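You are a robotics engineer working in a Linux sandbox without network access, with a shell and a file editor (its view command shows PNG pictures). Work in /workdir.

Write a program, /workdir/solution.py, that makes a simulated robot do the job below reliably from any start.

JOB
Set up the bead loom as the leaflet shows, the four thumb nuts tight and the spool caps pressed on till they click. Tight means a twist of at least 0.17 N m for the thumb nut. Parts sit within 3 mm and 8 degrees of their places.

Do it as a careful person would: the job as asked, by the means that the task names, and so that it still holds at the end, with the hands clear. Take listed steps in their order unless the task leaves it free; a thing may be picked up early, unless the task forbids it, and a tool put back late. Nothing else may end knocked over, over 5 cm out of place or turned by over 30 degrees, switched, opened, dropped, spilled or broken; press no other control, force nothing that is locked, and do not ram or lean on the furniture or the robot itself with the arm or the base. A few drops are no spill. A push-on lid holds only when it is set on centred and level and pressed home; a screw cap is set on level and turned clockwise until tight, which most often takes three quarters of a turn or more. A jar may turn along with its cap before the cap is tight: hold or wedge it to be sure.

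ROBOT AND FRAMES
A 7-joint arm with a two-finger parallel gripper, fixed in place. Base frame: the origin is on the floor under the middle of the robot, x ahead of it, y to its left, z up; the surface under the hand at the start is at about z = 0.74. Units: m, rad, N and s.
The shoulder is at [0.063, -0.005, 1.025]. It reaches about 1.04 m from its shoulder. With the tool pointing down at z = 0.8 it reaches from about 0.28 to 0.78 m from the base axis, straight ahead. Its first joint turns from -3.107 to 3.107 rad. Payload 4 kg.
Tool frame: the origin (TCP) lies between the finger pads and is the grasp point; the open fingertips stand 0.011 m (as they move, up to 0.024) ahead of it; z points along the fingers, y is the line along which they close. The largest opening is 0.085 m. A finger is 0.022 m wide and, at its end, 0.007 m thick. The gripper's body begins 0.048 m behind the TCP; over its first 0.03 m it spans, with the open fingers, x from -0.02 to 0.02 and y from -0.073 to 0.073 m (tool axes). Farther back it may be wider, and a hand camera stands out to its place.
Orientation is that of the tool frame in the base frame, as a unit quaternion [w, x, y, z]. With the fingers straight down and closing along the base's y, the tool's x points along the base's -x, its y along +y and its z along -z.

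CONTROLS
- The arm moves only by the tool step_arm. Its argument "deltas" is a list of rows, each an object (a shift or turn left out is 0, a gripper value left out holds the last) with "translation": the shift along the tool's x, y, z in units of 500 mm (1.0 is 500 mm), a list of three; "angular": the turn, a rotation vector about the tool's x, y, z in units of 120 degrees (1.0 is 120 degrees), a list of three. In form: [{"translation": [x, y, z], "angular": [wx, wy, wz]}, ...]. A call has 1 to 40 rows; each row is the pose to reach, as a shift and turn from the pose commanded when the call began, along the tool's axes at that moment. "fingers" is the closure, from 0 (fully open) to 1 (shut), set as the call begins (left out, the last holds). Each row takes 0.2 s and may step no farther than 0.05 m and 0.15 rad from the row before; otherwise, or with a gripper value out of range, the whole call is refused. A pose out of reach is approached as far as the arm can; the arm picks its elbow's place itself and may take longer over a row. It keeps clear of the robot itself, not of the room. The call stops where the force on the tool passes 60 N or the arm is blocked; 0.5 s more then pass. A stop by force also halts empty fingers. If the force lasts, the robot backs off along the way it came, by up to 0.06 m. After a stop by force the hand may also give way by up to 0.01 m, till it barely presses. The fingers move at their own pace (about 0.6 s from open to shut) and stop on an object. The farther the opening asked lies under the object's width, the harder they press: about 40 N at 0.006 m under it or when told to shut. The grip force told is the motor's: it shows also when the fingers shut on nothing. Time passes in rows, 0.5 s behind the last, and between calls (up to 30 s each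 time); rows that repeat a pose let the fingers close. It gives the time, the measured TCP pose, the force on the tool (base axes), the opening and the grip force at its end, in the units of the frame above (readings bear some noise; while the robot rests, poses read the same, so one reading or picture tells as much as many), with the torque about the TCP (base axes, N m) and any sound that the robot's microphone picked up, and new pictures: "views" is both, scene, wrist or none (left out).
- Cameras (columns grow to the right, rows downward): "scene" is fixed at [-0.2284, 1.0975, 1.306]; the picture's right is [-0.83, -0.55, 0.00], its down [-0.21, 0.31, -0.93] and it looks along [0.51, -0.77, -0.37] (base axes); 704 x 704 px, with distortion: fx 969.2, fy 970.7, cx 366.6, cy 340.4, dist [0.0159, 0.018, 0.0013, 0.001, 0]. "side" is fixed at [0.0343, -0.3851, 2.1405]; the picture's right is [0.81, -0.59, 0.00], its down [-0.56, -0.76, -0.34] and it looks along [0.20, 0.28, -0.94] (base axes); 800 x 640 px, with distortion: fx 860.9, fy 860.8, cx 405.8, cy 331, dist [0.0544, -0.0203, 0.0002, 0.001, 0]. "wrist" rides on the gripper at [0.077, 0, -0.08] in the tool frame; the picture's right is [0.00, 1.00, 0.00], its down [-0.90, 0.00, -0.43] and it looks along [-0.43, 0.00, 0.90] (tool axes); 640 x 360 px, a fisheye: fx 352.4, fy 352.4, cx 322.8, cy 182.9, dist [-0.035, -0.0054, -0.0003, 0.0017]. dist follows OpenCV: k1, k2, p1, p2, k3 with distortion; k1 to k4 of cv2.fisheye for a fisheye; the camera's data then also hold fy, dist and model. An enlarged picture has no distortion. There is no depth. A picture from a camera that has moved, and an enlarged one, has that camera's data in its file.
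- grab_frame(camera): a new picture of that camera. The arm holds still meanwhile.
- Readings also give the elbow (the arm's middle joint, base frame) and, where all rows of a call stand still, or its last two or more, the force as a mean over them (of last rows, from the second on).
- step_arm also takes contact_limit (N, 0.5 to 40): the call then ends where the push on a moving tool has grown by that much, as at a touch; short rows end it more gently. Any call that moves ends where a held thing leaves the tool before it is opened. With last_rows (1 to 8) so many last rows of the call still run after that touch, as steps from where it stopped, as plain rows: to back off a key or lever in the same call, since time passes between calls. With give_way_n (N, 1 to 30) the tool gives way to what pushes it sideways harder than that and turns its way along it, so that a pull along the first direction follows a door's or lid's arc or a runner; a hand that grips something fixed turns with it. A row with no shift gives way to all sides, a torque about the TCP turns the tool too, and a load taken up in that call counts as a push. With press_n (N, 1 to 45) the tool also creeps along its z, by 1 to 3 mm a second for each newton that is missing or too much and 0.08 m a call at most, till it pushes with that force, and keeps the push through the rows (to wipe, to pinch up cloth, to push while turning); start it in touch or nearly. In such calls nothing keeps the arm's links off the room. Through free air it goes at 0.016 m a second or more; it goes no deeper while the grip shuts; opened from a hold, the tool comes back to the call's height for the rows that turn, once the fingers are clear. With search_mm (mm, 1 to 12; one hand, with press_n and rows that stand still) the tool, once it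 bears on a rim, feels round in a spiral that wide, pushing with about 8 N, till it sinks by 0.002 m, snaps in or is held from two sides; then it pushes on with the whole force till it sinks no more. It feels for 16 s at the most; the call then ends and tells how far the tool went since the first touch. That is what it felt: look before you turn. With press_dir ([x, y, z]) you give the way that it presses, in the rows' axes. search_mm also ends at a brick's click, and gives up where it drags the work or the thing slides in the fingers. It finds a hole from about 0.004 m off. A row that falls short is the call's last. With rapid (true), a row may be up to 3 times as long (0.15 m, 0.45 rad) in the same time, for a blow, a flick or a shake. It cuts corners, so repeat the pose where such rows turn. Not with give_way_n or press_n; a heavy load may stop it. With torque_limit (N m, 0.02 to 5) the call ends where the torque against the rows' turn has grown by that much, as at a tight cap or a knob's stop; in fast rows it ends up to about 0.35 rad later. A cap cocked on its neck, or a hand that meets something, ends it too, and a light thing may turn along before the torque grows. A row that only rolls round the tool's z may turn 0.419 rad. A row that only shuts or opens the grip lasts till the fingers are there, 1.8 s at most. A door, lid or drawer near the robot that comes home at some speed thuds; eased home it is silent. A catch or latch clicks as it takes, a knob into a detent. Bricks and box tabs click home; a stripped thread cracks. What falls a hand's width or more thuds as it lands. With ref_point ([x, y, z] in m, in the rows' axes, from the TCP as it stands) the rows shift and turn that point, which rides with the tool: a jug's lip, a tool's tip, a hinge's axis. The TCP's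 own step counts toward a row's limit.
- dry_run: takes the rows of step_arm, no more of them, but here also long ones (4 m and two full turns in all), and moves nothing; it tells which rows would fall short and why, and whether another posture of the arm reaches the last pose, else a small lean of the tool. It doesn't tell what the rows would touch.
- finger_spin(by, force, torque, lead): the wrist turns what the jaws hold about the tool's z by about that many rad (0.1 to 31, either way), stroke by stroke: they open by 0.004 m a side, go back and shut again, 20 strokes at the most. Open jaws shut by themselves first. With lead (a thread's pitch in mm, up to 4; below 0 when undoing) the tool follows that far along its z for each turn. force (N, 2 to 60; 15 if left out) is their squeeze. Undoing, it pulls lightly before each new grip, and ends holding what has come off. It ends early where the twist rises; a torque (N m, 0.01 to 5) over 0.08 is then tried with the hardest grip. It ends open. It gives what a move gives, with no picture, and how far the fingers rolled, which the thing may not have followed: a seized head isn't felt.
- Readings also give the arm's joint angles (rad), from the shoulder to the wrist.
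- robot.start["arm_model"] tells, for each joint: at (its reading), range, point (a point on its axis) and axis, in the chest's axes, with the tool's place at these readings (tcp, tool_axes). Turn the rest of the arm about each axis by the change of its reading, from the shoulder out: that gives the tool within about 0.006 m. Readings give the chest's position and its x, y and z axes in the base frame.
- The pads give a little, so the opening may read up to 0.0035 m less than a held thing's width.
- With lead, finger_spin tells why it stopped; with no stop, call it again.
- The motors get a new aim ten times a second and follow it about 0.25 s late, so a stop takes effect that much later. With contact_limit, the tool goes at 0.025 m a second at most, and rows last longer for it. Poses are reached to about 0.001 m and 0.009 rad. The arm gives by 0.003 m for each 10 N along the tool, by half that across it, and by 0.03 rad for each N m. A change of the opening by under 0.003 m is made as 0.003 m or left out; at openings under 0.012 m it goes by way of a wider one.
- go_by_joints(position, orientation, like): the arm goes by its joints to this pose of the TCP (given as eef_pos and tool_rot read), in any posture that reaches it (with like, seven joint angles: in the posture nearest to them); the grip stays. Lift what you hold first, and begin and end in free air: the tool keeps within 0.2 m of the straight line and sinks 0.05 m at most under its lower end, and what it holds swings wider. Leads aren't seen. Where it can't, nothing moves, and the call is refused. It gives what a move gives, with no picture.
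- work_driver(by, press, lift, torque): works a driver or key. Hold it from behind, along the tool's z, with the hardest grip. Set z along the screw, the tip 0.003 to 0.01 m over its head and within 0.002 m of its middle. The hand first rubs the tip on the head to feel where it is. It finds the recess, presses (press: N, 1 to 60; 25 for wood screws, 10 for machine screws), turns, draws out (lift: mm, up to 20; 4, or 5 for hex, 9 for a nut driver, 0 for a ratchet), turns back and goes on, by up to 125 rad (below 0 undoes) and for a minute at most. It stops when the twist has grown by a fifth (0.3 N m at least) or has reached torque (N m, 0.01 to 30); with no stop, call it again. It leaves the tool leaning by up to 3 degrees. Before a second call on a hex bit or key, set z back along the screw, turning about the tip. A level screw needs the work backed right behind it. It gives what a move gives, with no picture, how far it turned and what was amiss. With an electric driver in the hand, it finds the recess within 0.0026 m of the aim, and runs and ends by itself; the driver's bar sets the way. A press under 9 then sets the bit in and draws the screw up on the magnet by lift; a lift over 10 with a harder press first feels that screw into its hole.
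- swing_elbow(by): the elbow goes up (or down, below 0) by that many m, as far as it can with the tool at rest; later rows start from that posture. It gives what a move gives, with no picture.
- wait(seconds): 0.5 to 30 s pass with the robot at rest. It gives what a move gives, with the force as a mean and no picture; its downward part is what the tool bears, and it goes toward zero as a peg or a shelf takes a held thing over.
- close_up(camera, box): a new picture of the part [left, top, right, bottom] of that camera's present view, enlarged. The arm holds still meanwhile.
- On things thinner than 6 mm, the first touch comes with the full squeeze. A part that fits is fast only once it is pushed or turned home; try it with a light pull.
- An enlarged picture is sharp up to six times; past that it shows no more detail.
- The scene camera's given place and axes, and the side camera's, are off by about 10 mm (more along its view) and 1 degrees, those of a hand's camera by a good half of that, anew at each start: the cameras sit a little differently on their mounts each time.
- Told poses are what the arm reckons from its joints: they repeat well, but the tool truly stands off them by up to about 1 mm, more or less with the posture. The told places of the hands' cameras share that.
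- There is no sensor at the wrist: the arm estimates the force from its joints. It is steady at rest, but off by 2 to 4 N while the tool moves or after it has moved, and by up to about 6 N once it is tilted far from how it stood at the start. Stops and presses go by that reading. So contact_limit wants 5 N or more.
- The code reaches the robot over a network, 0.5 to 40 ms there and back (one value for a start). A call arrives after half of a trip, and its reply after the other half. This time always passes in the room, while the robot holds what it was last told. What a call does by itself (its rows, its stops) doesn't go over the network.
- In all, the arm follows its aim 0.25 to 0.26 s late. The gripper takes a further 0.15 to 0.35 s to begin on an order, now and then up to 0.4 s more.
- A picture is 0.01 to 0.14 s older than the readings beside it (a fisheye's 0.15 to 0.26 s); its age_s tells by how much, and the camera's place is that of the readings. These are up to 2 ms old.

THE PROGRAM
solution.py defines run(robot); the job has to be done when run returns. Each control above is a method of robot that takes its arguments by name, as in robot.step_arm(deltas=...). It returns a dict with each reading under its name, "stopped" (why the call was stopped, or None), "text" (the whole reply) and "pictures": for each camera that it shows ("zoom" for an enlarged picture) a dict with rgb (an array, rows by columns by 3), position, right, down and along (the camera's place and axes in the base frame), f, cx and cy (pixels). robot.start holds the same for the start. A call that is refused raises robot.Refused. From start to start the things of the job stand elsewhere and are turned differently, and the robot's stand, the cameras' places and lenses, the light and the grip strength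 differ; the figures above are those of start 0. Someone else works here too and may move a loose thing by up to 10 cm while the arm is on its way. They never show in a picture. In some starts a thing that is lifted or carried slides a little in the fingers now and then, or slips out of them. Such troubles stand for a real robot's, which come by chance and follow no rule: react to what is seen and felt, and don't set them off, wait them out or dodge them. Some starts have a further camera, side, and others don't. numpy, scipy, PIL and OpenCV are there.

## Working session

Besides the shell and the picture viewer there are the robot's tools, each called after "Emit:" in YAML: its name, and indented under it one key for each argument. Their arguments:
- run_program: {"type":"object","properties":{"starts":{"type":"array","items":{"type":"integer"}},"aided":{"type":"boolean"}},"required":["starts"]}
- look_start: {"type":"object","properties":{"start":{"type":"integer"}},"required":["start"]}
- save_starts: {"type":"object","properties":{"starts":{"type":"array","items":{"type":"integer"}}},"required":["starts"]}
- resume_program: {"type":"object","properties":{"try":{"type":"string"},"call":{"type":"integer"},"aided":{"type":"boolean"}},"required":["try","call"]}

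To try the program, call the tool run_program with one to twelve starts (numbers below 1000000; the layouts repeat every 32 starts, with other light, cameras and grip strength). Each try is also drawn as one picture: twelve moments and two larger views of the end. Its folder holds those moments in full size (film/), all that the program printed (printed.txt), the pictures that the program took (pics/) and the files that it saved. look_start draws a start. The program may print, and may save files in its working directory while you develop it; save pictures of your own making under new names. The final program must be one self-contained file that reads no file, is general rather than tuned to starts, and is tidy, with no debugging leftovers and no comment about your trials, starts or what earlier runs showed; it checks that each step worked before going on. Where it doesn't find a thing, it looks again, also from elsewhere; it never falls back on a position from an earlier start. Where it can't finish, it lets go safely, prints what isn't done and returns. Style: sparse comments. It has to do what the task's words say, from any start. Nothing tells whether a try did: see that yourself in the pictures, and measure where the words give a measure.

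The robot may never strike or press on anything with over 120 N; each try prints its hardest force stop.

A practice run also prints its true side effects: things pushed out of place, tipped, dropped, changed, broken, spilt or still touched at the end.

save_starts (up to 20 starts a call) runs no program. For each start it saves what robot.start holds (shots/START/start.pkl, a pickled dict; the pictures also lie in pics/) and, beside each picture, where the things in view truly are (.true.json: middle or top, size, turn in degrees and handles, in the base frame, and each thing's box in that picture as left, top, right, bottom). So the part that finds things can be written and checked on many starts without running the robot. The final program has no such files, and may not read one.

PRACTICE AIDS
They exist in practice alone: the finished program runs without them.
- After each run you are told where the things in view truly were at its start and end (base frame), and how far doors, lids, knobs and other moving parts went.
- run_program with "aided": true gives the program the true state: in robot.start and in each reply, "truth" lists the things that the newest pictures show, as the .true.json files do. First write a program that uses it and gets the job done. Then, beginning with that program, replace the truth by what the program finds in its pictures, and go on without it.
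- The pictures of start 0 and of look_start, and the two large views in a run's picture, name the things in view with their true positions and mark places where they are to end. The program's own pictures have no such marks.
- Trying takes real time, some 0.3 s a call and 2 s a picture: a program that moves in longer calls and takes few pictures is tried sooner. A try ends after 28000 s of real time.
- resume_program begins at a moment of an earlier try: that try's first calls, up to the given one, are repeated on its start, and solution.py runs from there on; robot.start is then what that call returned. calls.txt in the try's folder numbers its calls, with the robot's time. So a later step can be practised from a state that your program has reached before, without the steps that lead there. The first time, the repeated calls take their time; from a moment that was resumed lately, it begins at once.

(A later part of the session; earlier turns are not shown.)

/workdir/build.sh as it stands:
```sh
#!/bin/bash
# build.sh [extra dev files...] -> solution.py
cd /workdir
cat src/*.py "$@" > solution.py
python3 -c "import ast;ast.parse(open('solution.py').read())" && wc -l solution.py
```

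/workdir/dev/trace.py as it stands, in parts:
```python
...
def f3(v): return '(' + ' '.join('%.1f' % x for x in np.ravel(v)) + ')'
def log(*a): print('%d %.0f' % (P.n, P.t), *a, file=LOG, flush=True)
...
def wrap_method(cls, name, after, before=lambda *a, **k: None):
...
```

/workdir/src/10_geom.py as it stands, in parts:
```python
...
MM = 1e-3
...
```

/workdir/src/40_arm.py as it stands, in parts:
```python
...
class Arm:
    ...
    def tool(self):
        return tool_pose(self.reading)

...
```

View /tmp/v.png

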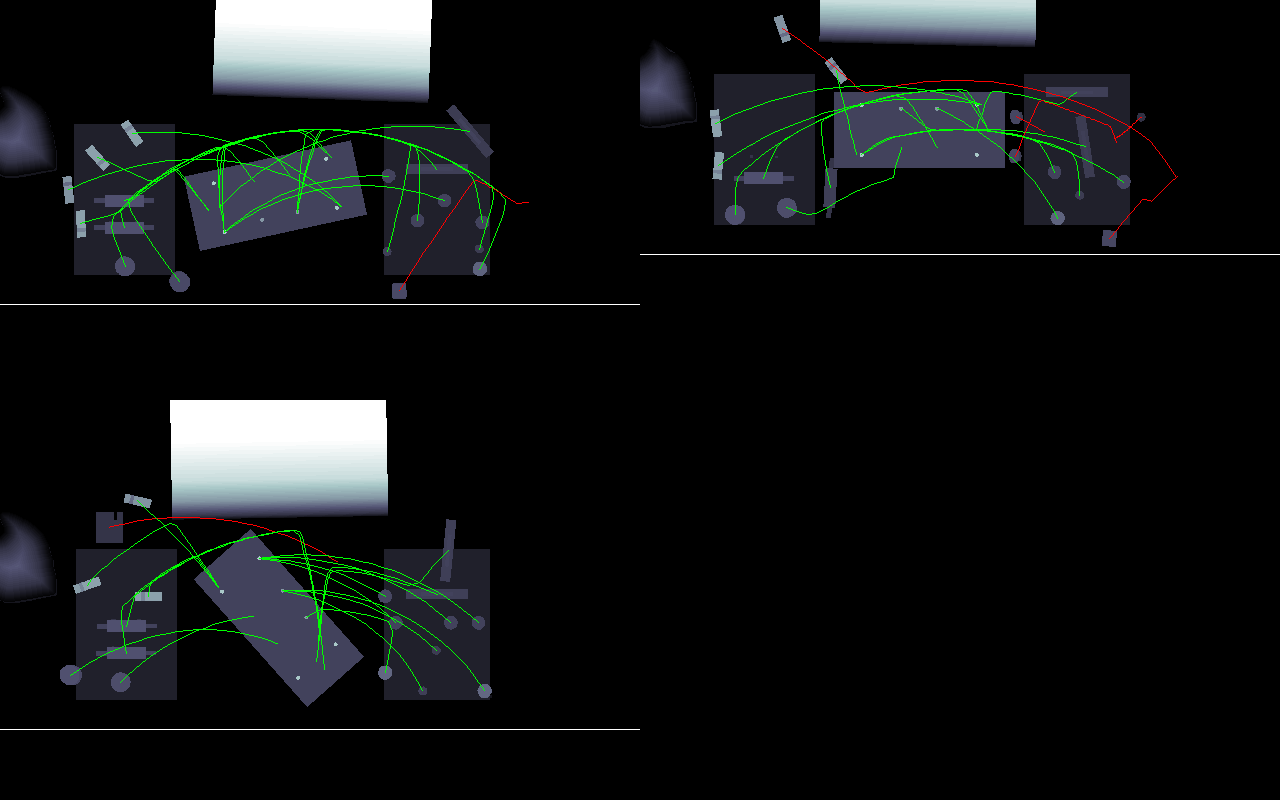

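```bash
cd /workdir; cat /tmp/t.py; cat src/35_scene.py
```

```text
exec(open('/workdir/dev/lib.py').read())
import time
for k in (9, 4, 14):
    out = load_scene(k); S = next(x for x in out if isinstance(x, Scene))
    class R: start = start(k)
    arm = Arm(R, lambda: None); K = arm.kinematics; rnd = np.random.default_rng(0)
    im = cv2.applyColorMap(np.clip((Space(S).gaps == 0).sum(0) * 4, 0, 255).astype(np.uint8), cv2.COLORMAP_BONE)
    cv2.line(im, (0, int((S.front - CORNER[0]) / CELL)), (800, int((S.front - CORNER[0]) / CELL)), (255, 255, 255))
    for t in list(S.loose):
        pl = Planner(K, S, rnd, t); g = pl.fitting_grasp(t, HANDLING[t.kind].seats) or pl.moving_grasp(t)
        if not g: continue
        held = Held(t.kind, inv(g.hold), g.width); tool = shifted(g.pose @ g.hold, .025 * EZ)
        if g.direct:
            tg = pl.seating(t.kind, HANDLING[t.kind].seats, g.hold)[2]; goal = S.bed @ tg @ g.hold
            goal[2, 3] += (ROD_TOP + 12) * MM - apply(tg, t.shape.rims)[:, 2].min() + .008
        else:
            goal = shifted(pl.spots(Thing(t.kind, g.pose), g.hold, g.width, *pl.landings(t, g.hold[None], g.width)[0, 1:])[0], .025 * EZ)
        arm.aim = tool; arm.reading = dict(arm.reading); arm.reading['joint angles'] = K.follow(K.postures(tool)[0], tool, 8)[0]
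        rims = apply(held.pose, t.shape.rims); pts = np.vstack([hand_points(g.width), np.c_[rims, np.full(len(rims), MM)]])
        t0 = time.time(); rows = pl.route(arm, goal, pts, held)
        if rows is None: print(k, t.kind.name, 'NO ROUTE'); continue
        al = np.array([tool, *rows]); st = np.array([twist_between(a, b) for a, b in zip(al, al[1:])])
        c = (al @ held.pose)[:, :3, 3]
        print(k, t.kind.name, g.direct, len(rows), 't %.2f' % (time.time() - t0), 'step %.3f %.2f' % (norm(st[:, :3]).max(), norm(st[:, 3:]).max()), 'room %.0f' % (pl.space.room(rows, pts, .01).min() * 1e3), 'end %.4f' % norm(twist_between(rows[-1], goal)), 'z', ((c[::3, 2] - TABLE) * 100).round().astype(int))
        cv2.polylines(im, [np.stack(cells_of(c)[::-1], -1).astype(np.int32)], False, (0, 255, 0) if g.direct else (0, 0, 255))
    cv2.imwrite('/tmp/r%d.png' % k, im[:400, 80:720][::-1, ::-1])


# ---------------------------------------------------------------- finding the things

TABLE = 0.74
CELL, CORNER, CELLS = 2 * MM, np.array([0.1, -0.8]), (500, 800)
BIN_LOW, BIN_STEP, BIN_COUNT = np.array([-2.3, -1.2, -0.8]), np.array([0.1, 0.02, 0.03]), (33, 115, 76)
UNSEEN, PLAIN, RIM, BED = range(4)


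@functools.cache
def evidence_table():
    """For each ground and colour bin: how much the bin speaks for each colour against that ground (-1 to 1)."""
    bins = np.indices(BIN_COUNT).reshape(3, -1).T * BIN_STEP + BIN_LOW
    fits = np.zeros((len(bins), len(COLOURS)), np.float32)
    for k, modes in enumerate(TINTS.values()):
        for mode in modes:
            fits[:, k] = np.maximum(fits[:, k], np.exp(-0.5 * norm((bins - mode[:3]) / mode[3:]) ** 2))
    table = np.zeros((4, *fits.shape), np.float16)
    for ground, colour in ((PLAIN, 'plain'), (RIM, 'walnut'), (BED, 'wood')):
        behind = np.maximum(fits[:, 0], fits[:, COLOURS.index(colour)])
        table[ground, :, :-1] = np.log((fits[:, :-1] + 0.03) / (behind[:, None] + 0.05)) / 3
        table[ground, :, 0] = 2 * behind ** 0.25 - 1
    return table


def tones(rgb):
    logs = np.log(rgb.astype(np.float32) + 12)
    return logs @ np.array([[1 / 3, 1, 0], [1 / 3, -1, 1], [1 / 3, 0, -1]], np.float32)


def commonest_tone(views):
    pixels = np.vstack([tones(cv2.resize(view.rgb, (64, 64), interpolation=cv2.INTER_AREA)).reshape(-1, 3) for view in views])
    pixels = pixels[pixels[:, 0] > np.median(pixels[:, 0]) - 0.5]
    counts, *ticks = np.histogram2d(pixels[:, 1], pixels[:, 2], 160, [[-0.4, 0.4]] * 2)
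    peak = np.unravel_index(ndimage.gaussian_filter(counts, 2).argmax(), counts.shape)
    hue = np.array([ticks[0][peak[0]], ticks[1][peak[1]]])
    return np.median(pixels[norm(pixels[:, 1:] - hue) < 0.02], 0).astype(np.float32)


def cells_of(points):
    cells = np.rint((points[..., :2] - CORNER) / CELL).astype(np.intp)
    return np.clip(cells[..., 0], 0, CELLS[0] - 1), np.clip(cells[..., 1], 0, CELLS[1] - 1)


def stamp(image, points, value):
    """Raises the map to the value within the points' outline."""
    corners = cv2.convexHull(np.rint((points[:, 1::-1] - CORNER[::-1]) / CELL * 16).astype(np.int32))
    mask = cv2.fillConvexPoly(np.zeros(CELLS, np.uint8), corners, 1, cv2.LINE_8, 4) > 0
    image[mask] = np.maximum(image[mask], value[mask] if np.ndim(value) else value)


def overhead(views, z, image_of):
    """The mean over the views of something in their pixels, as a map at that height."""
    sums = np.zeros((*CELLS, 2), np.float32)
    for view in views:
        seen = (view.ground > 0).astype(np.float32)
        sums += cv2.warpPerspective(cv2.merge([image_of(view) * seen, seen]), view.plane(CORNER, TABLE + z * MM),
                                    CELLS[::-1], flags=cv2.INTER_LINEAR | cv2.WARP_INVERSE_MAP)
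    return sums[..., 0] / np.maximum(sums[..., 1], 1)


def search_map(image, boxes, yaws):
    """For each cell, the best match of a pattern of weighted boxes (mm) over the yaws, and that yaw."""
    half = int(np.hypot(np.abs(boxes)[:, :2].max(), np.abs(boxes)[:, 2:4].max()) * MM / CELL) + 1
    offsets = (np.indices((2 * half + 1,) * 2).T.swapaxes(0, 1) - half) * CELL / MM
    best, best_yaw = np.full(CELLS, -np.inf, np.float32), np.zeros(CELLS)
    for yaw in yaws:
        x, y = np.moveaxis(offsets @ turn(EZ * yaw)[:2, :2], -1, 0)
        pattern = np.zeros(x.shape, np.float32)
        for x0, x1, y0, y1, weight in boxes:
            pattern[(x >= x0) & (x <= x1) & (y >= y0) & (y <= y1)] = weight
        match = cv2.filter2D(image, -1, pattern / pattern.clip(0).sum(), borderType=cv2.BORDER_CONSTANT)
        best_yaw[match > best] = yaw
        best = np.maximum(best, match)
    return best, best_yaw


def peaks(match, yaws, count, apart, least):
    found, match = [], match.copy()
    while len(found) < count and match.max() > least:
        row, column = np.unravel_index(match.argmax(), CELLS)
        found.append((frame([*(CORNER + CELL * np.array([row, column])), TABLE], turn(EZ * yaws[row, column])), match.max()))
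        cv2.circle(match, (int(column), int(row)), int(apart / CELL), -9.0, -1)
    return found


def about(x, y):
    return -x / 2, x / 2, -y / 2, y / 2


class Kind:
    """A sort of part: how its colour shows in maps (height, length, width), the attitudes that it can rest in,
    and the turns (in half turns) that keep its rough outline."""

    def __init__(self, name, shape, count, colour, prints, attitudes, flips=()):
        self.name, self.shape, self.count, self.prints = name, shape, count, prints
        self.colour = COLOURS.index(colour)
        self.attitudes = [turn(np.array([x, y, 0]) * DEG) for x, y in attitudes]
        self.flips = [np.eye(4)] + [frame(rot=turn(flip * np.pi)) for flip in flips]
        self.turned = not shape.boxes


UP, OVER, FLAT, ASIDE = (0, 0), (180, 0), (90, 0), (0, 90)
CHEEK = Kind('cheek', cheek_shape(), 4, 'walnut', [(40, 52, 18), (14, 60, 52)], [UP, FLAT, ASIDE], [EX, EY, EZ])
ROLLER = Kind('roller', roller_shape(), 2, 'wood', [(16, 80, 22)], [ASIDE])
BRIDGE = Kind('bridge', bridge_shape(), 2, 'wood', [(14, 122, 18)], [UP, FLAT], [EX])
NUT = Kind('thumb nut', nut_shape(), 4, 'brass', [(15, 22, 22)], [UP, OVER, (0, 64), (0, -64), ASIDE, (0, -90)])
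BLACK_SPOOL = Kind('black spool', spool_shape('black'), 1, 'black', [(17, 26, 26)], [UP, ASIDE])
WHITE_SPOOL = Kind('white spool', spool_shape('pale'), 1, 'wood', [(37, 24, 24), (15, 36, 36)], [UP, ASIDE])
CAP = Kind('spool cap', cap_shape(), 2, 'yellow', [(13, 14, 14)], [UP, ASIDE], [EX * k / 4 for k in range(1, 8)])
TEAL_TIN = Kind('teal tin', tin_shape('teal'), 1, 'teal', [(26, 32, 32)], [UP, ASIDE], [EX])
RED_TIN = Kind('red tin', tin_shape('red'), 1, 'red', [(26, 32, 32)], [UP, ASIDE], [EX])
LARGE_KINDS, SMALL_KINDS = [CHEEK, ROLLER, BRIDGE, TEAL_TIN, RED_TIN], [NUT, BLACK_SPOOL, WHITE_SPOOL, CAP]
KINDS = LARGE_KINDS + SMALL_KINDS
BED_SHAPE, LEAFLET_SHAPE = bed_shape(), leaflet_shape()
ON_TABLE = looseness([0.03, 0.03, 1.5 * MM], [0.003, 0.003, 0.2])


class Thing:
    def __init__(self, kind, pose):
        self.kind, self.shape, self.pose = kind, kind.shape, pose
        self.merit = self.colours = self.support = 0.0

    @property
    def place(self):
        return self.pose[:3, 3]


class Held(Thing):
    """A part between the fingers; its pose is in the tool frame."""

    def __init__(self, kind, pose, width):
        super().__init__(kind, pose)
        self.width = width


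class Scene:
    """Where everything is: the table's front edge, the bed, the mats, the leaflet, the loose and the fitted parts."""

    def __init__(self, views):
        self.evidence, self.random = evidence_table(), np.random.default_rng(1)
        self.tone = commonest_tone(views)
        self.grounds = np.full(CELLS, PLAIN, np.uint8)
        self.floor, self.cloth, self.clutter = np.zeros((3, *CELLS), np.float32)
        self.bed = self.leaflet = None
        self.front, self.mats, self.loose, self.fitted = 0.0, [], [], []

    @property
    def things(self):
        return self.loose + [Thing(kind, self.bed @ pose) for kind, pose in self.fitted]

    def solids(self, near=None, without=None):
        things = [thing for thing in self.things if thing is not without and (near is None or norm(thing.place - near) < 0.2)]
        return [(thing.shape, thing.pose) for thing in things] + [(BED_SHAPE, self.bed)] * (self.bed is not None)

    def on_bed(self, place):
        return bool((np.abs(apply(inv(self.bed), place)) < BED_SHAPE.high + 5 * MM)[:2].all())

    def read(self, views, explained=()):
        """Sorts each view's pixels into colour bins and marks the ground that lies behind them."""
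        for view in views:
            if view.bins is None:
                rgb = cv2.GaussianBlur(view.rgb, (0, 0), 0.8)
                tone = tones(rgb) - self.tone
                tone[rgb.min(-1) > 243] = (0.9, 0, 0)
                bins = np.rint((tone - BIN_LOW) / BIN_STEP).astype(np.int32)
                view.bins = np.ravel_multi_index(np.moveaxis(bins, -1, 0), BIN_COUNT, mode='clip').astype(np.int32)
            view.ground = cv2.warpPerspective(self.grounds, view.plane(CORNER, TABLE + 4 * MM), tuple(view.size), flags=cv2.INTER_NEAREST)
            if self.bed is not None:
                view.cover(BED_SHAPE, self.bed, BED, 2 * MM)
            if self.leaflet is not None:
                view.cover(LEAFLET_SHAPE, self.leaflet, UNSEEN)
            view.cover(view.hand, view.tool, UNSEEN, 2.5 * MM)
            for thing in explained:
                view.cover(thing.shape, thing.pose, UNSEEN, 1.0 * MM)

    def colour_map(self, views, z, colour):
        return overhead(views, z, lambda view: self.evidence[view.ground, view.bins, colour])

    def find_table(self, views):
        self.grounds[:] = PLAIN
        self.read(views)
        plain = self.colour_map(views, 0, COLOURS.index('plain')) > 0.3
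        row = 20 + int(np.argmax(np.convolve(plain[:, 150:-150].mean(1), np.repeat([1, -1], 10), 'same')[20:200]))
        gain = np.cumsum(plain[row + 4:row + 20].mean(0) - 0.5)
        first, last = np.argmin(gain[:CELLS[1] // 2]), CELLS[1] // 2 + np.argmax(gain[CELLS[1] // 2:])
        self.front = CORNER[0] + row * CELL
        self.grounds[:] = UNSEEN
        self.grounds[row + 1:, first + 3:last - 3] = PLAIN

    def find_bed(self, views):
        """The bed's rough pose, perhaps half a turn off."""
        self.bed = None
        self.read(views)
        wood = self.colour_map(views, BED_TOP, COLOURS.index('wood'))
        pattern = [(*about(370, 180), -1), (*about(340, 150), 1)]
        found = peaks(*search_map(wood, pattern, np.arange(0, np.pi, 4 * DEG)), 1, 0.1, 0.15)
        return found[0][0] if found else None

    def settle_bed(self, pose, views):
        """Calibrates the camera on the bed and tells its two long sides apart."""
        marks = apply(pose, BED_SHAPE.patches[:, :3])
        views = [view for view in views if view.inside(view.project(marks)).mean() > 0.15]
        self.read(views)
        outlines = [copy.copy(view) for view in views]
        for view in outlines:
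            wood = (self.evidence[PLAIN, view.bins, COLOURS.index('wood')] > 0.1).astype(np.uint8)
            view.rgb = cv2.merge([cv2.medianBlur(60 + 100 * wood, 9)] * 3)
        pose = calibrate(bed_board(6.0, 0.0).done(), pose, outlines, [30, 30, 20, 20, 14, 14, 10, 10, 7, 7, 5, 3], ON_TABLE)
        pose = calibrate(BED_SHAPE, pose, views, [3, 3, 2, 2, 1.5], ON_TABLE)
        pose = max((pose, pose @ frame(rot=turn(EZ * np.pi))), key=lambda p: edge_support(BED_SHAPE, p, views)[0])
        self.bed = calibrate(BED_SHAPE, frame([*pose[:2, 3], TABLE], pose[:3, :3]), views, [1.5, 1, 1, 0.6, 0.6, 0.4, 0.4], ON_TABLE)
        return edge_support(BED_SHAPE, self.bed, views)[0] > 0.45

    def follow_bed(self, poses, views, reaches):
        """Fits the bed, with what is on it, from each of the poses. True if the best fit convinces."""
        found = []
        for pose in poses:
            others = [(kind.shape, pose @ seat) for kind, seat in self.fitted] + [(thing.shape, thing.pose) for thing in self.loose]
            pose = fit(BED_SHAPE, pose, views, reaches, looseness([8 * MM, 8 * MM, MM], [0.002, 0.002, 0.05]), others)
            found.append((edge_support(BED_SHAPE, pose, views, others)[0], pose))
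        support, pose = max(found, key=lambda pair: pair[0])
        if support > 0.45:
            self.bed = pose
        return support > 0.45

    def find_leaflet(self, views):
        self.leaflet = None
        self.read(views)
        light = overhead(views, 2, lambda view: np.clip(tones(view.rgb)[..., 0] - self.tone[0], -0.2, 0.4))
        light[:int((self.front + 0.15 - CORNER[0]) / CELL)] = 0
        y = LEAFLET_WIDTH / 2
        pattern = [(-10, 10, -y - 14, y + 14, -0.85), (1, 10, -y, y, 1)]
        for pose, _ in peaks(*search_map(light, pattern, np.arange(-30, 31, 1.5) * DEG), 1, 0.1, 0.1):
            pose = pose @ frame(2 * MM * EZ, turn(EY * LEAFLET_LEAN))
            prior = looseness([0.02, 0.03, MM], [0.002, 0.05, 0.05], turn(EZ * np.arctan2(pose[1, 0], pose[0, 0])))
            self.leaflet = fit(LEAFLET_SHAPE, pose, views, [20, 20, 14, 10, 7, 4, 2, 1], prior)

    def find_mats(self, views):
        self.mats = []
        self.floor[:] = 0
        self.grounds[self.grounds == RIM] = PLAIN
        self.read(views)
        rims = np.maximum(self.colour_map(views, 7, COLOURS.index('walnut')), -0.5) + 0.5
        for width in MAT_WIDTHS:
            pattern = [(*about(MAT_LENGTH + 1, width + 1), 1), (*about(MAT_LENGTH - 10, width - 10), 0)]
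            shape = mat_shape(width)
            for pose, _ in peaks(*search_map(rims, pattern, np.arange(0, np.pi, 2 * DEG)), 2, 0.2, 0.3):
                pose = fit(shape, pose, views, [4, 3, 2, 1], ON_TABLE, [(BED_SHAPE, self.bed)])
                self.mats.append((edge_support(shape, pose, views)[0], shape, pose))
        self.mats.sort(key=lambda mat: -mat[0])
        self.mats = [(shape, pose) for k, (support, shape, pose) in enumerate(self.mats)
                     if support > 0.3 and all(norm(pose[:3, 3] - better[2][:3, 3]) > 0.15 for better in self.mats[:k])]
        for shape, pose in self.mats:
            stamp(self.floor, apply(pose, shape.hulls[0]), MAT_TOP * MM)
        inside = self.floor > 0
        rim = ndimage.binary_dilation(inside, iterations=2) & ~ndimage.binary_erosion(inside, iterations=5)
        self.grounds[rim & (self.grounds == PLAIN)] = RIM

    def find_clutter(self, views):
        """Heights for the cloth and for whatever else the models don't explain."""
        self.read(views, self.things)
        cloth = ndimage.binary_opening(self.colour_map(views, 6, COLOURS.index('cloth')) > 0.1, iterations=2)
        self.cloth = np.minimum(0.5 * CELL * ndimage.distance_transform_edt(ndimage.binary_closing(cloth, iterations=3)), 35 * MM)
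        odd = ndimage.binary_opening(self.colour_map(views, 10, 0) < -0.3, np.ones((2, 2))) & (self.cloth == 0)
        self.clutter = np.maximum(self.cloth, odd * (self.floor + 6 * MM))

    def bearing(self):
        """The heights that parts rest on."""
        heights = self.floor.copy()
        stamp(heights, apply(self.bed, BED_SHAPE.hulls[0]), BED_TOP * MM)
        return heights

    def colour_merit(self, patches, rots, places, views):
        """For many poses, the area (m^2) of the patches whose colours the pictures bear out."""
        points = patches[:, :3] @ rots.swapaxes(1, 2) + places[:, None]
        colours, merit = patches[:, 7].astype(int), np.zeros(len(rots))
        for view in views:
            facing = (unit(view.pose[:3, 3] - places)[:, None] @ rots)[:, 0] @ patches[:, 3:6].T
            which, patch = np.nonzero(facing > 0)
            pixels = view.project(points[which, patch])
            u, v = np.clip(pixels + 0.5, 0, view.size - 1).astype(np.intp).T
            evidence = self.evidence[view.ground[v, u], view.bins[v, u], colours[patch]] * view.inside(pixels)
            merit += np.bincount(which, evidence * facing[which, patch] * patches[patch, 6], len(rots))
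        return merit / len(views)

    def best_pose(self, shape, rots, places, views, bearing):
        if bearing is not None:
            rims = shape.rims @ rots.swapaxes(1, 2) + places[:, None] * [1, 1, 0]
            places[:, 2] = TABLE + (bearing[cells_of(rims)] - rims[..., 2]).max(1)
        merits = self.colour_merit(shape.patches, rots, places, views)
        return merits.max(), frame(places[merits.argmax()], rots[merits.argmax()])

    def guesses(self, kind, near, views):
        """For each attitude, the best pose by colour: level, and also leaning where the ground is uneven."""
        shape, bearing = kind.shape, self.bearing()
        shifts = np.array([(x, y, 0) for x in (-5, 0, 5) for y in (-5, 0, 5)]) * MM
        for attitude in kind.attitudes:
            yaws = [0] if kind.turned and abs(attitude[2, 2]) > 0.99 else np.arange(0, np.pi, 15 * DEG)
            rots = np.repeat([turn(EZ * yaw) @ attitude for yaw in yaws], len(shifts), 0)
            merit, pose = self.best_pose(shape, rots, near + np.tile(shifts, (len(yaws), 1)), views, bearing)
            for lean in (0, min(14 * DEG, 5 * MM / shape.radius)):
                under = cells_of(apply(pose, shape.rims) + 0.6 * shifts[:, None])
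                if merit < -0.1 * shape.radius ** 2 or (lean and not np.ptp(bearing[under] + self.cloth[under])):
                    break
                for scatter in (1.0, 1.0, 0.8, 0.6, 0.5, 0.4, 0.3, 0.2) if lean else (1.0, 0.6, 0.4):
                    noise = self.random.normal(size=(40, 6)) * scatter * (np.arange(40) > 0)[:, None]
                    rots = Rotation.from_rotvec(noise[:, 3:] * [lean, lean, 6 * DEG]).as_matrix() @ pose[:3, :3]
                    floor = None if lean and scatter < 0.7 else bearing
                    merit, pose = self.best_pose(shape, rots, pose[:3, 3] + noise[:, :3] * 2.5 * MM, views, floor)
                yield merit, pose, not lean

    def weighed(self, kind, pose, views, others):
        thing = Thing(kind, pose)
        thing.support, length = edge_support(kind.shape, pose, views, others)
        thing.colours = self.colour_merit(kind.shape.face, pose[None, :3, :3], pose[None, :3, 3], views)[0]
        thing.merit = thing.colours + 6 * MM * (thing.support - 0.4) * length / len(views)
        return thing

    def refined(self, kind, pose, level, views, others):
        prior = looseness([4 * MM, 4 * MM, 0.5 * MM], [0.005, 0.005, 0.2]) if level else looseness(3 * MM, 0.2)
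        rough = fit(kind.shape, pose, views, [3, 2.5, 2, 1.5], prior, others)
        for flip in kind.flips:
            yield self.weighed(kind, fit(kind.shape, rough @ flip, views, [1.5, 1, 0.7, 0.5], prior, others, pose @ flip), views, others)

    def recognise(self, kind, near, views, others, hint=None):
        """The thing of that kind that best explains the pictures near a place, or None."""
        views = views_of(near, views)
        if not views:
            return None
        guesses = list(self.guesses(kind, near, views))
        least = 0.6 * max([0.0] + [merit for merit, _, _ in guesses])
        starts = [(pose, level) for merit, pose, level in guesses if merit > least] + [(hint, False)] * (hint is not None)
        return best_of(thing for pose, level in starts for thing in self.refined(kind, pose, level, views, others))

    def confirm(self, kind, poses, views, others):
        """The thing of that kind that clearly lies at one of the poses, or None."""
        views = views_of(poses[0][:3, 3], views)
        poses = [fit(kind.shape, pose, views, [2, 1.5, 1, 0.7, 0.5, 0.4], looseness(2 * MM, 0.05), others) for pose in poses]
        things = [self.weighed(kind, pose, views, others) for pose in poses if views]
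        return max((thing for thing in things if thing.support > 0.5), key=lambda thing: thing.support, default=None)

    def missing(self, kind):
        return kind.count - sum(thing.kind is kind for thing in self.things)

    def seeds(self, kind, views, count):
        for z, length, width in kind.prints:
            colours = overhead(views, z, lambda view: self.evidence[view.ground, view.bins, kind.colour].clip(0))
            pattern = [(*about(length + 12, width + 12), -0.4), (*about(length, width), 1)]
            matches = search_map(colours, pattern, np.arange(0, np.pi, np.pi if length == width else 12 * DEG))
            for seed, match in peaks(*matches, count, min(kind.shape.radius + 5 * MM, 35 * MM), max(0.02, 0.2 * matches[0].max())):
                yield seed[:3, 3] + min(z, 20) * MM * EZ

    def candidates(self, kind, views, without=None):
        for near in self.seeds(kind, views, self.missing(kind) + 1):
            thing = self.recognise(kind, near, views, self.solids(near, without))
            if thing:
                yield thing

    def find_parts(self, views):
        """Takes the best explanations first, till each kind has its number."""
        for kinds in (LARGE_KINDS, LARGE_KINDS, SMALL_KINDS, SMALL_KINDS, KINDS):
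            kinds = [kind for kind in kinds if self.missing(kind)]
            if kinds:
                self.read(views, self.things)
                candidates = [thing for kind in kinds for thing in self.candidates(kind, views)]
                for thing in sorted(candidates, key=lambda thing: -thing.merit):
                    if self.missing(thing.kind) and not any(overlap(thing, other) for other in self.things):
                        self.loose.append(thing)


def views_of(place, views, most=6):
    views = [view for view in views if view.inside(view.project(place), 8)]
    views = [view for view in views if not view.hidden(place[None], []).any()]
    return sorted(views, key=lambda view: norm(view.pose[:3, 3] - place) / view.f)[:most]


def plausible(thing):
    colours = thing.colours / thing.shape.radius ** 2
    return (thing.support > 0.4 and colours > 0.08) or (thing.support > 0.55 and colours > -0.1)


def best_of(things):
    thing = max(things, key=lambda thing: thing.merit, default=None)
    return thing if thing and plausible(thing) else None


def gap_between(a, b):
    return norm(apply(a.pose, a.shape.rims)[:, None] - apply(b.pose, b.shape.rims)).min()


def overlap(a, b):
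    if norm(a.place - b.place) > a.shape.radius + b.shape.radius:
        return False
    for one, other in ((a, b), (b, a)):
        inner = apply(inv(other.pose) @ one.pose, 0.8 * one.shape.patches[:, :3])
        if other.shape.holds(inner).mean() > 0.08:
            return True
    return False
```

```bash
cd /workdir; cat >> dev/trace.py <<'E'
def b_watch(job):
    if job.held and job.arm.opening < job.held.width - 4 * MM: log('XX slip at', f3(job.arm.tool[:3, 3] * 1e3), 'front %.0f' % (job.scene.front * 1e3))
wrap_method(Job, 'watch_hold', lambda *a: None, b_watch)
wrap_method(Arm, 'unwind', lambda b, r, arm, g: log('unwind', f3(arm.joints)))
import resource
wrap_method(Job, 'finish', lambda b, r, job: log('rss', resource.getrusage(resource.RUSAGE_SELF).ru_maxrss // 1024))
E
./build.sh dev/trace.py; python3 -c "import solution"; free -m
```

```text
2395 solution.py
               total        used        free      shared  buff/cache   available
Mem:            3984         362        3340          13         525        3622
Swap:              0           0           0
```

Emit:
run_program:
  starts: [41,43,47,48,49,50,51,52]

```text
start 41: the program ran to its end; ended at 1869 s after 1395 calls; force stops 0; side effects: none; picture: runs/042_start41/film.png
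truly, at the start (base frame, m): loom bed middle [0.508, 0.088, 0.791], turned 102.0 degrees; loom cheek middle [0.519, 0.502, 0.77], turned 6.0 degrees; loom cheek middle [0.583, 0.444, 0.779], turned -138.0 degrees; loom cheek middle [0.451, 0.477, 0.779], turned -176.0 degrees; loom cheek middle [0.632, 0.375, 0.779], turned 34.0 degrees; warp roller middle [0.497, 0.39, 0.76], turned -180.0 degrees; spring bridge middle [0.636, -0.301, 0.757], turned -50.0 degrees; black thread spool middle [0.361, -0.321, 0.765], turned 163.0 degrees; teal seed bead tin middle [0.366, 0.389, 0.76], turned -103.0 degrees; warp roller middle [0.443, 0.39, 0.76], turned -180.0 degrees; spring bridge middle [0.561, -0.235, 0.757], turned -180.0 degrees; white thread spool middle [0.318, -0.16, 0.753], turned -90.0 degrees; red seed bead tin middle [0.336, 0.28, 0.755], turned 129.0 degrees; thumb nut middle [0.498, -0.25, 0.757], turned 97.0 degrees; thumb nut middle [0.547, -0.138, 0.757], turned 9.0 degrees; thumb nut middle [0.458, -0.196, 0.757], turned 4.0 degrees
truly, at the end (base frame, m): loom bed middle [0.506, 0.091, 0.791], turned 102.0 degrees; loom cheek middle [0.431, 0.202, 0.789], turned 102.0 degrees; loom cheek middle [0.528, 0.224, 0.789], turned 102.0 degrees; loom cheek middle [0.582, -0.02, 0.789], turned -78.0 degrees; loom cheek middle [0.484, -0.041, 0.789], turned -78.0 degrees; warp roller middle [0.536, -0.042, 0.807], turned 102.0 degrees; spring bridge middle [0.531, -0.02, 0.827], turned -78.0 degrees; black thread spool middle [0.474, 0.047, 0.78], turned -174.0 degrees; teal seed bead tin middle [0.55, 0.064, 0.77], turned 165.0 degrees; warp roller middle [0.477, 0.225, 0.807], turned 102.0 degrees; spring bridge middle [0.483, 0.204, 0.827],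 turned -78.0 degrees; white thread spool middle [0.458, 0.117, 0.78], turned -102.0 degrees; red seed bead tin middle [0.533, 0.134, 0.77], turned -18.0 degrees; thumb nut middle [0.482, -0.032, 0.839], turned 123.0 degrees; thumb nut middle [0.531, 0.214, 0.839], turned 38.0 degrees; thumb nut middle [0.58, -0.011, 0.839], turned 22.0 degrees
Looking again: the thumb nut slipped out of the fingers.
The loom is set up.

start 43: the program ran to its end; ended at 2523 s after 1906 calls; force stops 0; side effects: none; picture: runs/042_start43/film.png
truly, at the start (base frame, m): loom bed middle [0.57, 0.028, 0.791], turned -91.0 degrees; loom cheek middle [0.553, 0.399, 0.779], turned 8.0 degrees; loom cheek middle [0.613, 0.375, 0.779], turned 88.0 degrees; loom cheek middle [0.638, 0.454, 0.77], turned -172.0 degrees; loom cheek middle [0.692, 0.292, 0.77], turned 98.0 degrees; warp roller middle [0.494, 0.334, 0.76], turned 178.0 degrees; spring bridge middle [0.616, -0.279, 0.757], turned -177.0 degrees; black thread spool middle [0.621, -0.377, 0.765], turned 111.0 degrees; teal seed bead tin middle [0.34, 0.303, 0.758], turned -34.0 degrees; warp roller middle [0.44, 0.336, 0.76], turned 178.0 degrees; spring bridge middle [0.562, -0.282, 0.757], turned -177.0 degrees; white thread spool middle [0.391, -0.159, 0.753], turned 1.0 degrees; red seed bead tin middle [0.335, 0.413, 0.756], turned 110.0 degrees; thumb nut middle [0.462, -0.28, 0.757], turned 104.0 degrees; thumb nut middle [0.509, -0.248, 0.757], turned -56.0 degrees; thumb nut middle [0.507, -0.312, 0.757], turned 93.0 degrees
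truly, at the end (base frame, m): loom bed middle [0.568, 0.03, 0.791], turned -91.0 degrees; loom cheek middle [0.515, -0.094, 0.789], turned -91.0 degrees; loom cheek middle [0.521, 0.156, 0.789], turned 89.0 degrees; loom cheek middle [0.621, 0.154, 0.789], turned 89.0 degrees; loom cheek middle [0.615, -0.097, 0.789], turned -91.0 degrees; warp roller middle [0.571, 0.167, 0.807], turned 88.0 degrees; spring bridge middle [0.571, 0.145, 0.827], turned -91.0 degrees; black thread spool middle [0.611, 0.064, 0.78], turned 179.0 degrees; teal seed bead tin middle [0.533, 0.067, 0.77], turned -165.0 degrees; warp roller middle [0.564, -0.107, 0.807], turned 89.0 degrees; spring bridge middle [0.565, -0.086, 0.827], turned -91.0 degrees; white thread spool middle [0.61, -0.007, 0.78], turned 169.0 degrees; red seed bead tin middle [0.53, -0.005, 0.77], turned -113.0 degrees; thumb nut middle [0.521, 0.146, 0.839], turned 143.0 degrees; thumb nut middle [0.615, -0.087, 0.839], turned -50.0 degrees; thumb nut middle [0.515, -0.084, 0.839], turned 99.0 degrees
Looking again: the cheek slipped out of the fingers.
Looking again: the cheek slipped out of the fingers.
Looking again: the bridge slipped out of the fingers.
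Looking again: the roller is not where it was.
The loom is set up.

start 47: the program ran to its end; ended at 2043 s after 1492 calls; force stops 0; side effects: none; picture: runs/042_start47/film.png
truly, at the start (base frame, m): loom bed middle [0.564, -0.022, 0.791], turned 88.0 degrees; loom cheek middle [0.399, 0.265, 0.779], turned 77.0 degrees; loom cheek middle [0.684, 0.332, 0.779], turned -35.0 degrees; loom cheek middle [0.439, 0.179, 0.77], turned 170.0 degrees; loom cheek middle [0.784, 0.243, 0.77], turned -4.0 degrees; warp roller middle [0.586, 0.234, 0.76], turned -154.0 degrees; spring bridge middle [0.695, -0.417, 0.757], turned 76.0 degrees; black thread spool middle [0.481, -0.415, 0.765], turned -88.0 degrees; teal seed bead tin middle [0.493, 0.407, 0.757], turned 174.0 degrees; warp roller middle [0.488, 0.296, 0.76], turned 179.0 degrees; spring bridge middle [0.611, -0.335, 0.757], turned -180.0 degrees; white thread spool middle [0.449, -0.231, 0.765], turned -73.0 degrees; red seed bead tin middle [0.565, 0.404, 0.757], turned -3.0 degrees; thumb nut middle [0.542, -0.231, 0.757], turned -1.0 degrees; thumb nut middle [0.554, -0.307, 0.757], turned 90.0 degrees; thumb nut middle [0.503, -0.352, 0.757], turned -171.0 degrees
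truly, at the end (base frame, m): loom bed middle [0.565, -0.018, 0.791], turned 88.0 degrees; loom cheek middle [0.511, -0.141, 0.789], turned -92.0 degrees; loom cheek middle [0.52, 0.109, 0.789], turned 88.0 degrees; loom cheek middle [0.62, 0.105, 0.789], turned 88.0 degrees; loom cheek middle [0.61, -0.145, 0.789], turned -92.0 degrees; warp roller middle [0.562, -0.154, 0.807], turned 88.0 degrees; spring bridge middle [0.562, -0.132, 0.827], turned 88.0 degrees; black thread spool middle [0.522, -0.052, 0.78], turned -86.0 degrees; teal seed bead tin middle [0.601, -0.055, 0.77], turned 28.0 degrees; warp roller middle [0.57, 0.119, 0.807], turned 88.0 degrees; spring bridge middle [0.57, 0.098, 0.827], turned -92.0 degrees; white thread spool middle [0.525, 0.02, 0.78], turned -2.0 degrees; red seed bead tin middle [0.603, 0.017, 0.77], turned -136.0 degrees; thumb nut middle [0.611, -0.135, 0.839], turned 26.0 degrees; thumb nut middle [0.619, 0.095, 0.839], turned 113.0 degrees; thumb nut middle [0.511, -0.131, 0.839], turned -155.0 degrees
Looking again: the cheek slipped out of the fingers.
The loom is set up.

start 48: the program ran to its end; ended at 2072 s after 1488 calls; force stops 0; side effects: none; picture: runs/042_start48/film.png
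truly, at the start (base frame, m): loom bed middle [0.496, -0.03, 0.791], turned 91.0 degrees; loom cheek middle [0.495, 0.438, 0.749], turned -1.0 degrees; loom cheek middle [0.59, 0.309, 0.748], turned -101.0 degrees; loom cheek middle [0.457, 0.245, 0.779], turned 90.0 degrees; loom cheek middle [0.65, 0.253, 0.77], turned -23.0 degrees; warp roller middle [0.397, 0.29, 0.76], turned -180.0 degrees; spring bridge middle [0.515, -0.431, 0.757], turned 103.0 degrees; black thread spool middle [0.524, -0.375, 0.765], turned 47.0 degrees; teal seed bead tin middle [0.26, 0.271, 0.76], turned -44.0 degrees; warp roller middle [0.343, 0.29, 0.76], turned -180.0 degrees; spring bridge middle [0.461, -0.335, 0.757], turned -180.0 degrees; white thread spool middle [0.234, -0.244, 0.753], turned -90.0 degrees; red seed bead tin middle [0.251, 0.353, 0.76], turned -67.0 degrees; thumb nut middle [0.363, -0.251, 0.757], turned 120.0 degrees; thumb nut middle [0.398, -0.313, 0.757], turned 78.0 degrees; thumb nut middle [0.394, -0.363, 0.757], turned -33.0 degrees
truly, at the end (base frame, m): loom bed middle [0.495, -0.029, 0.791], turned 90.0 degrees; loom cheek middle [0.445, 0.095, 0.789], turned 90.0 degrees; loom cheek middle [0.545, 0.095, 0.789], turned 90.0 degrees; loom cheek middle [0.546, -0.155, 0.789], turned -90.0 degrees; loom cheek middle [0.446, -0.155, 0.789], turned -90.0 degrees; warp roller middle [0.496, -0.166, 0.807], turned 90.0 degrees; spring bridge middle [0.496, -0.145, 0.827], turned 90.0 degrees; black thread spool middle [0.454, -0.066, 0.78], turned 42.0 degrees; teal seed bead tin middle [0.531, -0.066, 0.77], turned -145.0 degrees; warp roller middle [0.495, 0.107, 0.807], turned 90.0 degrees; spring bridge middle [0.495, 0.086, 0.827],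 turned -90.0 degrees; white thread spool middle [0.454, 0.007, 0.78], turned 119.0 degrees; red seed bead tin middle [0.531, 0.006, 0.77], turned -170.0 degrees; thumb nut middle [0.546, -0.144, 0.839], turned 147.0 degrees; thumb nut middle [0.545, 0.086, 0.839], turned 118.0 degrees; thumb nut middle [0.446, -0.145, 0.839], turned -23.0 degrees
Looking again: no free way.
The loom is set up.

start 49: the program ran to its end; ended at 1894 s after 1383 calls; force stops 0; side effects: none; picture: runs/042_start49/film.png
truly, at the start (base frame, m): loom bed middle [0.519, 0.031, 0.791], turned -95.0 degrees; loom cheek middle [0.614, 0.431, 0.77], turned -92.0 degrees; loom cheek middle [0.565, 0.385, 0.779], turned 90.0 degrees; loom cheek middle [0.311, 0.481, 0.748], turned -177.0 degrees; loom cheek middle [0.728, 0.288, 0.77], turned 97.0 degrees; warp roller middle [0.447, 0.34, 0.76], turned 180.0 degrees; spring bridge middle [0.565, -0.285, 0.757], turned 180.0 degrees; black thread spool middle [0.301, -0.327, 0.765], turned 83.0 degrees; teal seed bead tin middle [0.366, 0.232, 0.757], turned -128.0 degrees; warp roller middle [0.393, 0.34, 0.76], turned 180.0 degrees; spring bridge middle [0.511, -0.285, 0.757], turned 180.0 degrees; white thread spool middle [0.623, -0.384, 0.753], turned 90.0 degrees; red seed bead tin middle [0.343, 0.349, 0.76], turned 170.0 degrees; thumb nut middle [0.454, -0.202, 0.757], turned 90.0 degrees; thumb nut middle [0.407, -0.209, 0.757], turned -141.0 degrees; thumb nut middle [0.442, -0.296, 0.757], turned -92.0 degrees
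truly, at the end (base frame, m): loom bed middle [0.518, 0.032, 0.791], turned -95.0 degrees; loom cheek middle [0.557, -0.097, 0.789], turned -95.0 degrees; loom cheek middle [0.48, 0.161, 0.789], turned 85.0 degrees; loom cheek middle [0.457, -0.087, 0.789], turned -95.0 degrees; loom cheek middle [0.58, 0.152, 0.789], turned 85.0 degrees; warp roller middle [0.506, -0.103, 0.807], turned 85.0 degrees; spring bridge middle [0.53, 0.146, 0.827], turned -95.0 degrees; black thread spool middle [0.564, 0.064, 0.78], turned 176.0 degrees; teal seed bead tin middle [0.487, 0.071, 0.77], turned 5.0 degrees; warp roller middle [0.532, 0.169, 0.807], turned 85.0 degrees; spring bridge middle [0.509, -0.083, 0.827], turned -95.0 degrees; white thread spool middle [0.557, -0.007, 0.78], turned -49.0 degrees; red seed bead tin middle [0.48, -0.001, 0.77], turned 166.0 degrees; thumb nut middle [0.558, -0.087, 0.839], turned 95.0 degrees; thumb nut middle [0.479, 0.151, 0.839], turned -89.0 degrees; thumb nut middle [0.579, 0.142, 0.839], turned -39.0 degrees
The loom is set up.

start 50: the program ran to its end; ended at 1918 s after 1419 calls; force stops 0; side effects: none; picture: runs/042_start50/film.png
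truly, at the start (base frame, m): loom bed middle [0.519, -0.036, 0.791], turned 0.0 degrees; loom cheek middle [0.576, 0.32, 0.779], turned 71.0 degrees; loom cheek middle [0.642, 0.264, 0.779], turned -74.0 degrees; loom cheek middle [0.559, 0.193, 0.779], turned 88.0 degrees; loom cheek middle [0.647, 0.162, 0.779], turned -135.0 degrees; warp roller middle [0.5, 0.239, 0.76], turned 178.0 degrees; spring bridge middle [0.632, -0.367, 0.757], turned 14.0 degrees; black thread spool middle [0.415, -0.357, 0.765], turned 56.0 degrees; teal seed bead tin middle [0.362, 0.162, 0.76], turned 144.0 degrees; warp roller middle [0.446, 0.241, 0.76], turned 178.0 degrees; spring bridge middle [0.561, -0.385, 0.757], turned -180.0 degrees; white thread spool middle [0.619, -0.528, 0.753], turned -5.0 degrees; red seed bead tin middle [0.345, 0.286, 0.757], turned 54.0 degrees; thumb nut middle [0.517, -0.29, 0.757], turned 25.0 degrees; thumb nut middle [0.504, -0.357, 0.757], turned 90.0 degrees; thumb nut middle [0.504, -0.412, 0.757], turned 90.0 degrees
truly, at the end (base frame, m): loom bed middle [0.517, -0.034, 0.791], turned 0.0 degrees; loom cheek middle [0.641, -0.085, 0.789], turned 0.0 degrees; loom cheek middle [0.392, -0.083, 0.789], turned 180.0 degrees; loom cheek middle [0.643, 0.015, 0.789], turned 0.0 degrees; loom cheek middle [0.392, 0.016, 0.789], turned 180.0 degrees; warp roller middle [0.655, -0.035, 0.807], turned -1.0 degrees; spring bridge middle [0.631, -0.035, 0.827], turned 0.0 degrees; black thread spool middle [0.482, 0.009, 0.78], turned 106.0 degrees; teal seed bead tin middle [0.481, -0.069, 0.77], turned 113.0 degrees; warp roller middle [0.381, -0.033, 0.807], turned 0.0 degrees; spring bridge middle [0.402, -0.034, 0.827], turned 179.0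 degrees; white thread spool middle [0.554, 0.008, 0.78], turned 110.0 degrees; red seed bead tin middle [0.553, -0.07, 0.77], turned -134.0 degrees; thumb nut middle [0.633, 0.015, 0.839], turned 41.0 degrees; thumb nut middle [0.402, -0.083, 0.839], turned 101.0 degrees; thumb nut middle [0.632, -0.085, 0.839], turned 124.0 degrees
Looking again: the thumb nut is not where it was.
The loom is set up.

start 51: the program ran to its end; ended at 1984 s after 1425 calls; force stops 0; side effects: none; picture: runs/042_start51/film.png
truly, at the start (base frame, m): loom bed middle [0.455, 0.039, 0.791], turned -165.0 degrees; loom cheek middle [0.635, 0.456, 0.748], turned -127.0 degrees; loom cheek middle [0.555, 0.422, 0.779], turned 87.0 degrees; loom cheek middle [0.444, 0.529, 0.748], turned -3.0 degrees; loom cheek middle [0.637, 0.328, 0.77], turned 13.0 degrees; warp roller middle [0.354, 0.245, 0.751], turned -94.0 degrees; spring bridge middle [0.572, -0.299, 0.757], turned 22.0 degrees; black thread spool middle [0.445, -0.322, 0.765], turned 61.0 degrees; teal seed bead tin middle [0.506, 0.431, 0.76], turned -96.0 degrees; warp roller middle [0.381, 0.386, 0.76], turned 177.0 degrees; spring bridge middle [0.511, -0.235, 0.757], turned -180.0 degrees; white thread spool middle [0.343, -0.167, 0.765], turned -64.0 degrees; red seed bead tin middle [0.312, 0.474, 0.76], turned -26.0 degrees; thumb nut middle [0.448, -0.133, 0.757], turned 146.0 degrees; thumb nut middle [0.454, -0.207, 0.757], turned 90.0 degrees; thumb nut middle [0.454, -0.262, 0.757], turned 90.0 degrees
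truly, at the end (base frame, m): loom bed middle [0.455, 0.039, 0.791], turned -165.0 degrees; loom cheek middle [0.346, -0.041, 0.789], turned -165.0 degrees; loom cheek middle [0.588, 0.022, 0.789], turned 15.0 degrees; loom cheek middle [0.321, 0.056, 0.789], turned -165.0 degrees; loom cheek middle [0.563, 0.119, 0.789], turned 15.0 degrees; warp roller middle [0.587, 0.074, 0.807], turned -166.0 degrees; spring bridge middle [0.344, 0.01, 0.827], turned 15.0 degrees; black thread spool middle [0.5, 0.007, 0.78], turned 100.0 degrees; teal seed bead tin middle [0.481, 0.082, 0.77], turned -132.0 degrees; warp roller middle [0.323, 0.003, 0.807], turned 15.0 degrees; spring bridge middle [0.566, 0.067, 0.827], turned -166.0 degrees; white thread spool middle [0.43, -0.011, 0.78], turned -38.0 degrees; red seed bead tin middle [0.411, 0.064, 0.77], turned -81.0 degrees; thumb nut middle [0.331, 0.058, 0.839], turned 168.0 degrees; thumb nut middle [0.356, -0.039, 0.839], turned 117.0 degrees; thumb nut middle [0.553, 0.116, 0.839], turned 123.0 degrees
The loom is set up.

start 52: the program ran to its end; ended at 2342 s after 1735 calls; force stops 0; side effects: none; picture: runs/042_start52/film.png
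truly, at the start (base frame, m): loom bed middle [0.459, 0.11, 0.791], turned -11.0 degrees; loom cheek middle [0.487, 0.491, 0.779], turned -81.0 degrees; loom cheek middle [0.644, 0.552, 0.77], turned 92.0 degrees; loom cheek middle [0.42, 0.525, 0.779], turned -180.0 degrees; loom cheek middle [0.542, 0.415, 0.779], turned 119.0 degrees; warp roller middle [0.435, 0.437, 0.76], turned -171.0 degrees; spring bridge middle [0.565, -0.185, 0.757], turned -180.0 degrees; black thread spool middle [0.399, -0.236, 0.765], turned -11.0 degrees; teal seed bead tin middle [0.329, 0.376, 0.76], turned 99.0 degrees; warp roller middle [0.381, 0.429, 0.76], turned -171.0 degrees; spring bridge middle [0.511, -0.185, 0.757], turned -180.0 degrees; white thread spool middle [0.405, -0.317, 0.753], turned 177.0 degrees; red seed bead tin middle [0.293, 0.502, 0.76], turned 140.0 degrees; thumb nut middle [0.461, -0.03, 0.748], turned 103.0 degrees; thumb nut middle [0.5, -0.082, 0.757], turned -52.0 degrees; thumb nut middle [0.454, -0.212, 0.757], turned 90.0 degrees
truly, at the end (base frame, m): loom bed middle [0.456, 0.113, 0.791], turned -10.0 degrees; loom cheek middle [0.343, 0.184, 0.789], turned 170.0 degrees; loom cheek middle [0.588, 0.141, 0.789], turned -10.0 degrees; loom cheek middle [0.325, 0.086, 0.789], turned 170.0 degrees; loom cheek middle [0.57, 0.042, 0.789], turned -11.0 degrees; warp roller middle [0.591, 0.089, 0.807], turned 170.0 degrees; spring bridge middle [0.57, 0.092, 0.827], turned -10.0 degrees; black thread spool middle [0.428, 0.161, 0.78], turned 9.0 degrees; teal seed bead tin middle [0.414, 0.084, 0.77], turned 70.0 degrees; warp roller middle [0.321, 0.136, 0.807], turned 170.0 degrees; spring bridge middle [0.343, 0.134, 0.827], turned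 -10.0 degrees; white thread spool middle [0.499, 0.148, 0.78], turned 95.0 degrees; red seed bead tin middle [0.486, 0.071, 0.77], turned 85.0 degrees; thumb nut middle [0.578, 0.142, 0.839], turned 115.0 degrees; thumb nut middle [0.352, 0.182, 0.839], turned -26.0 degrees; thumb nut middle [0.561, 0.044, 0.839], turned 116.0 degrees
Looking again: the cheek slipped out of the fingers.
Looking again: the roller slipped out of the fingers.
Looking again: the black spool slipped out of the fingers.
Looking again: the spool cap slipped out of the fingers.
Looking again: the teal tin slipped out of the fingers.
The loom is set up.
```

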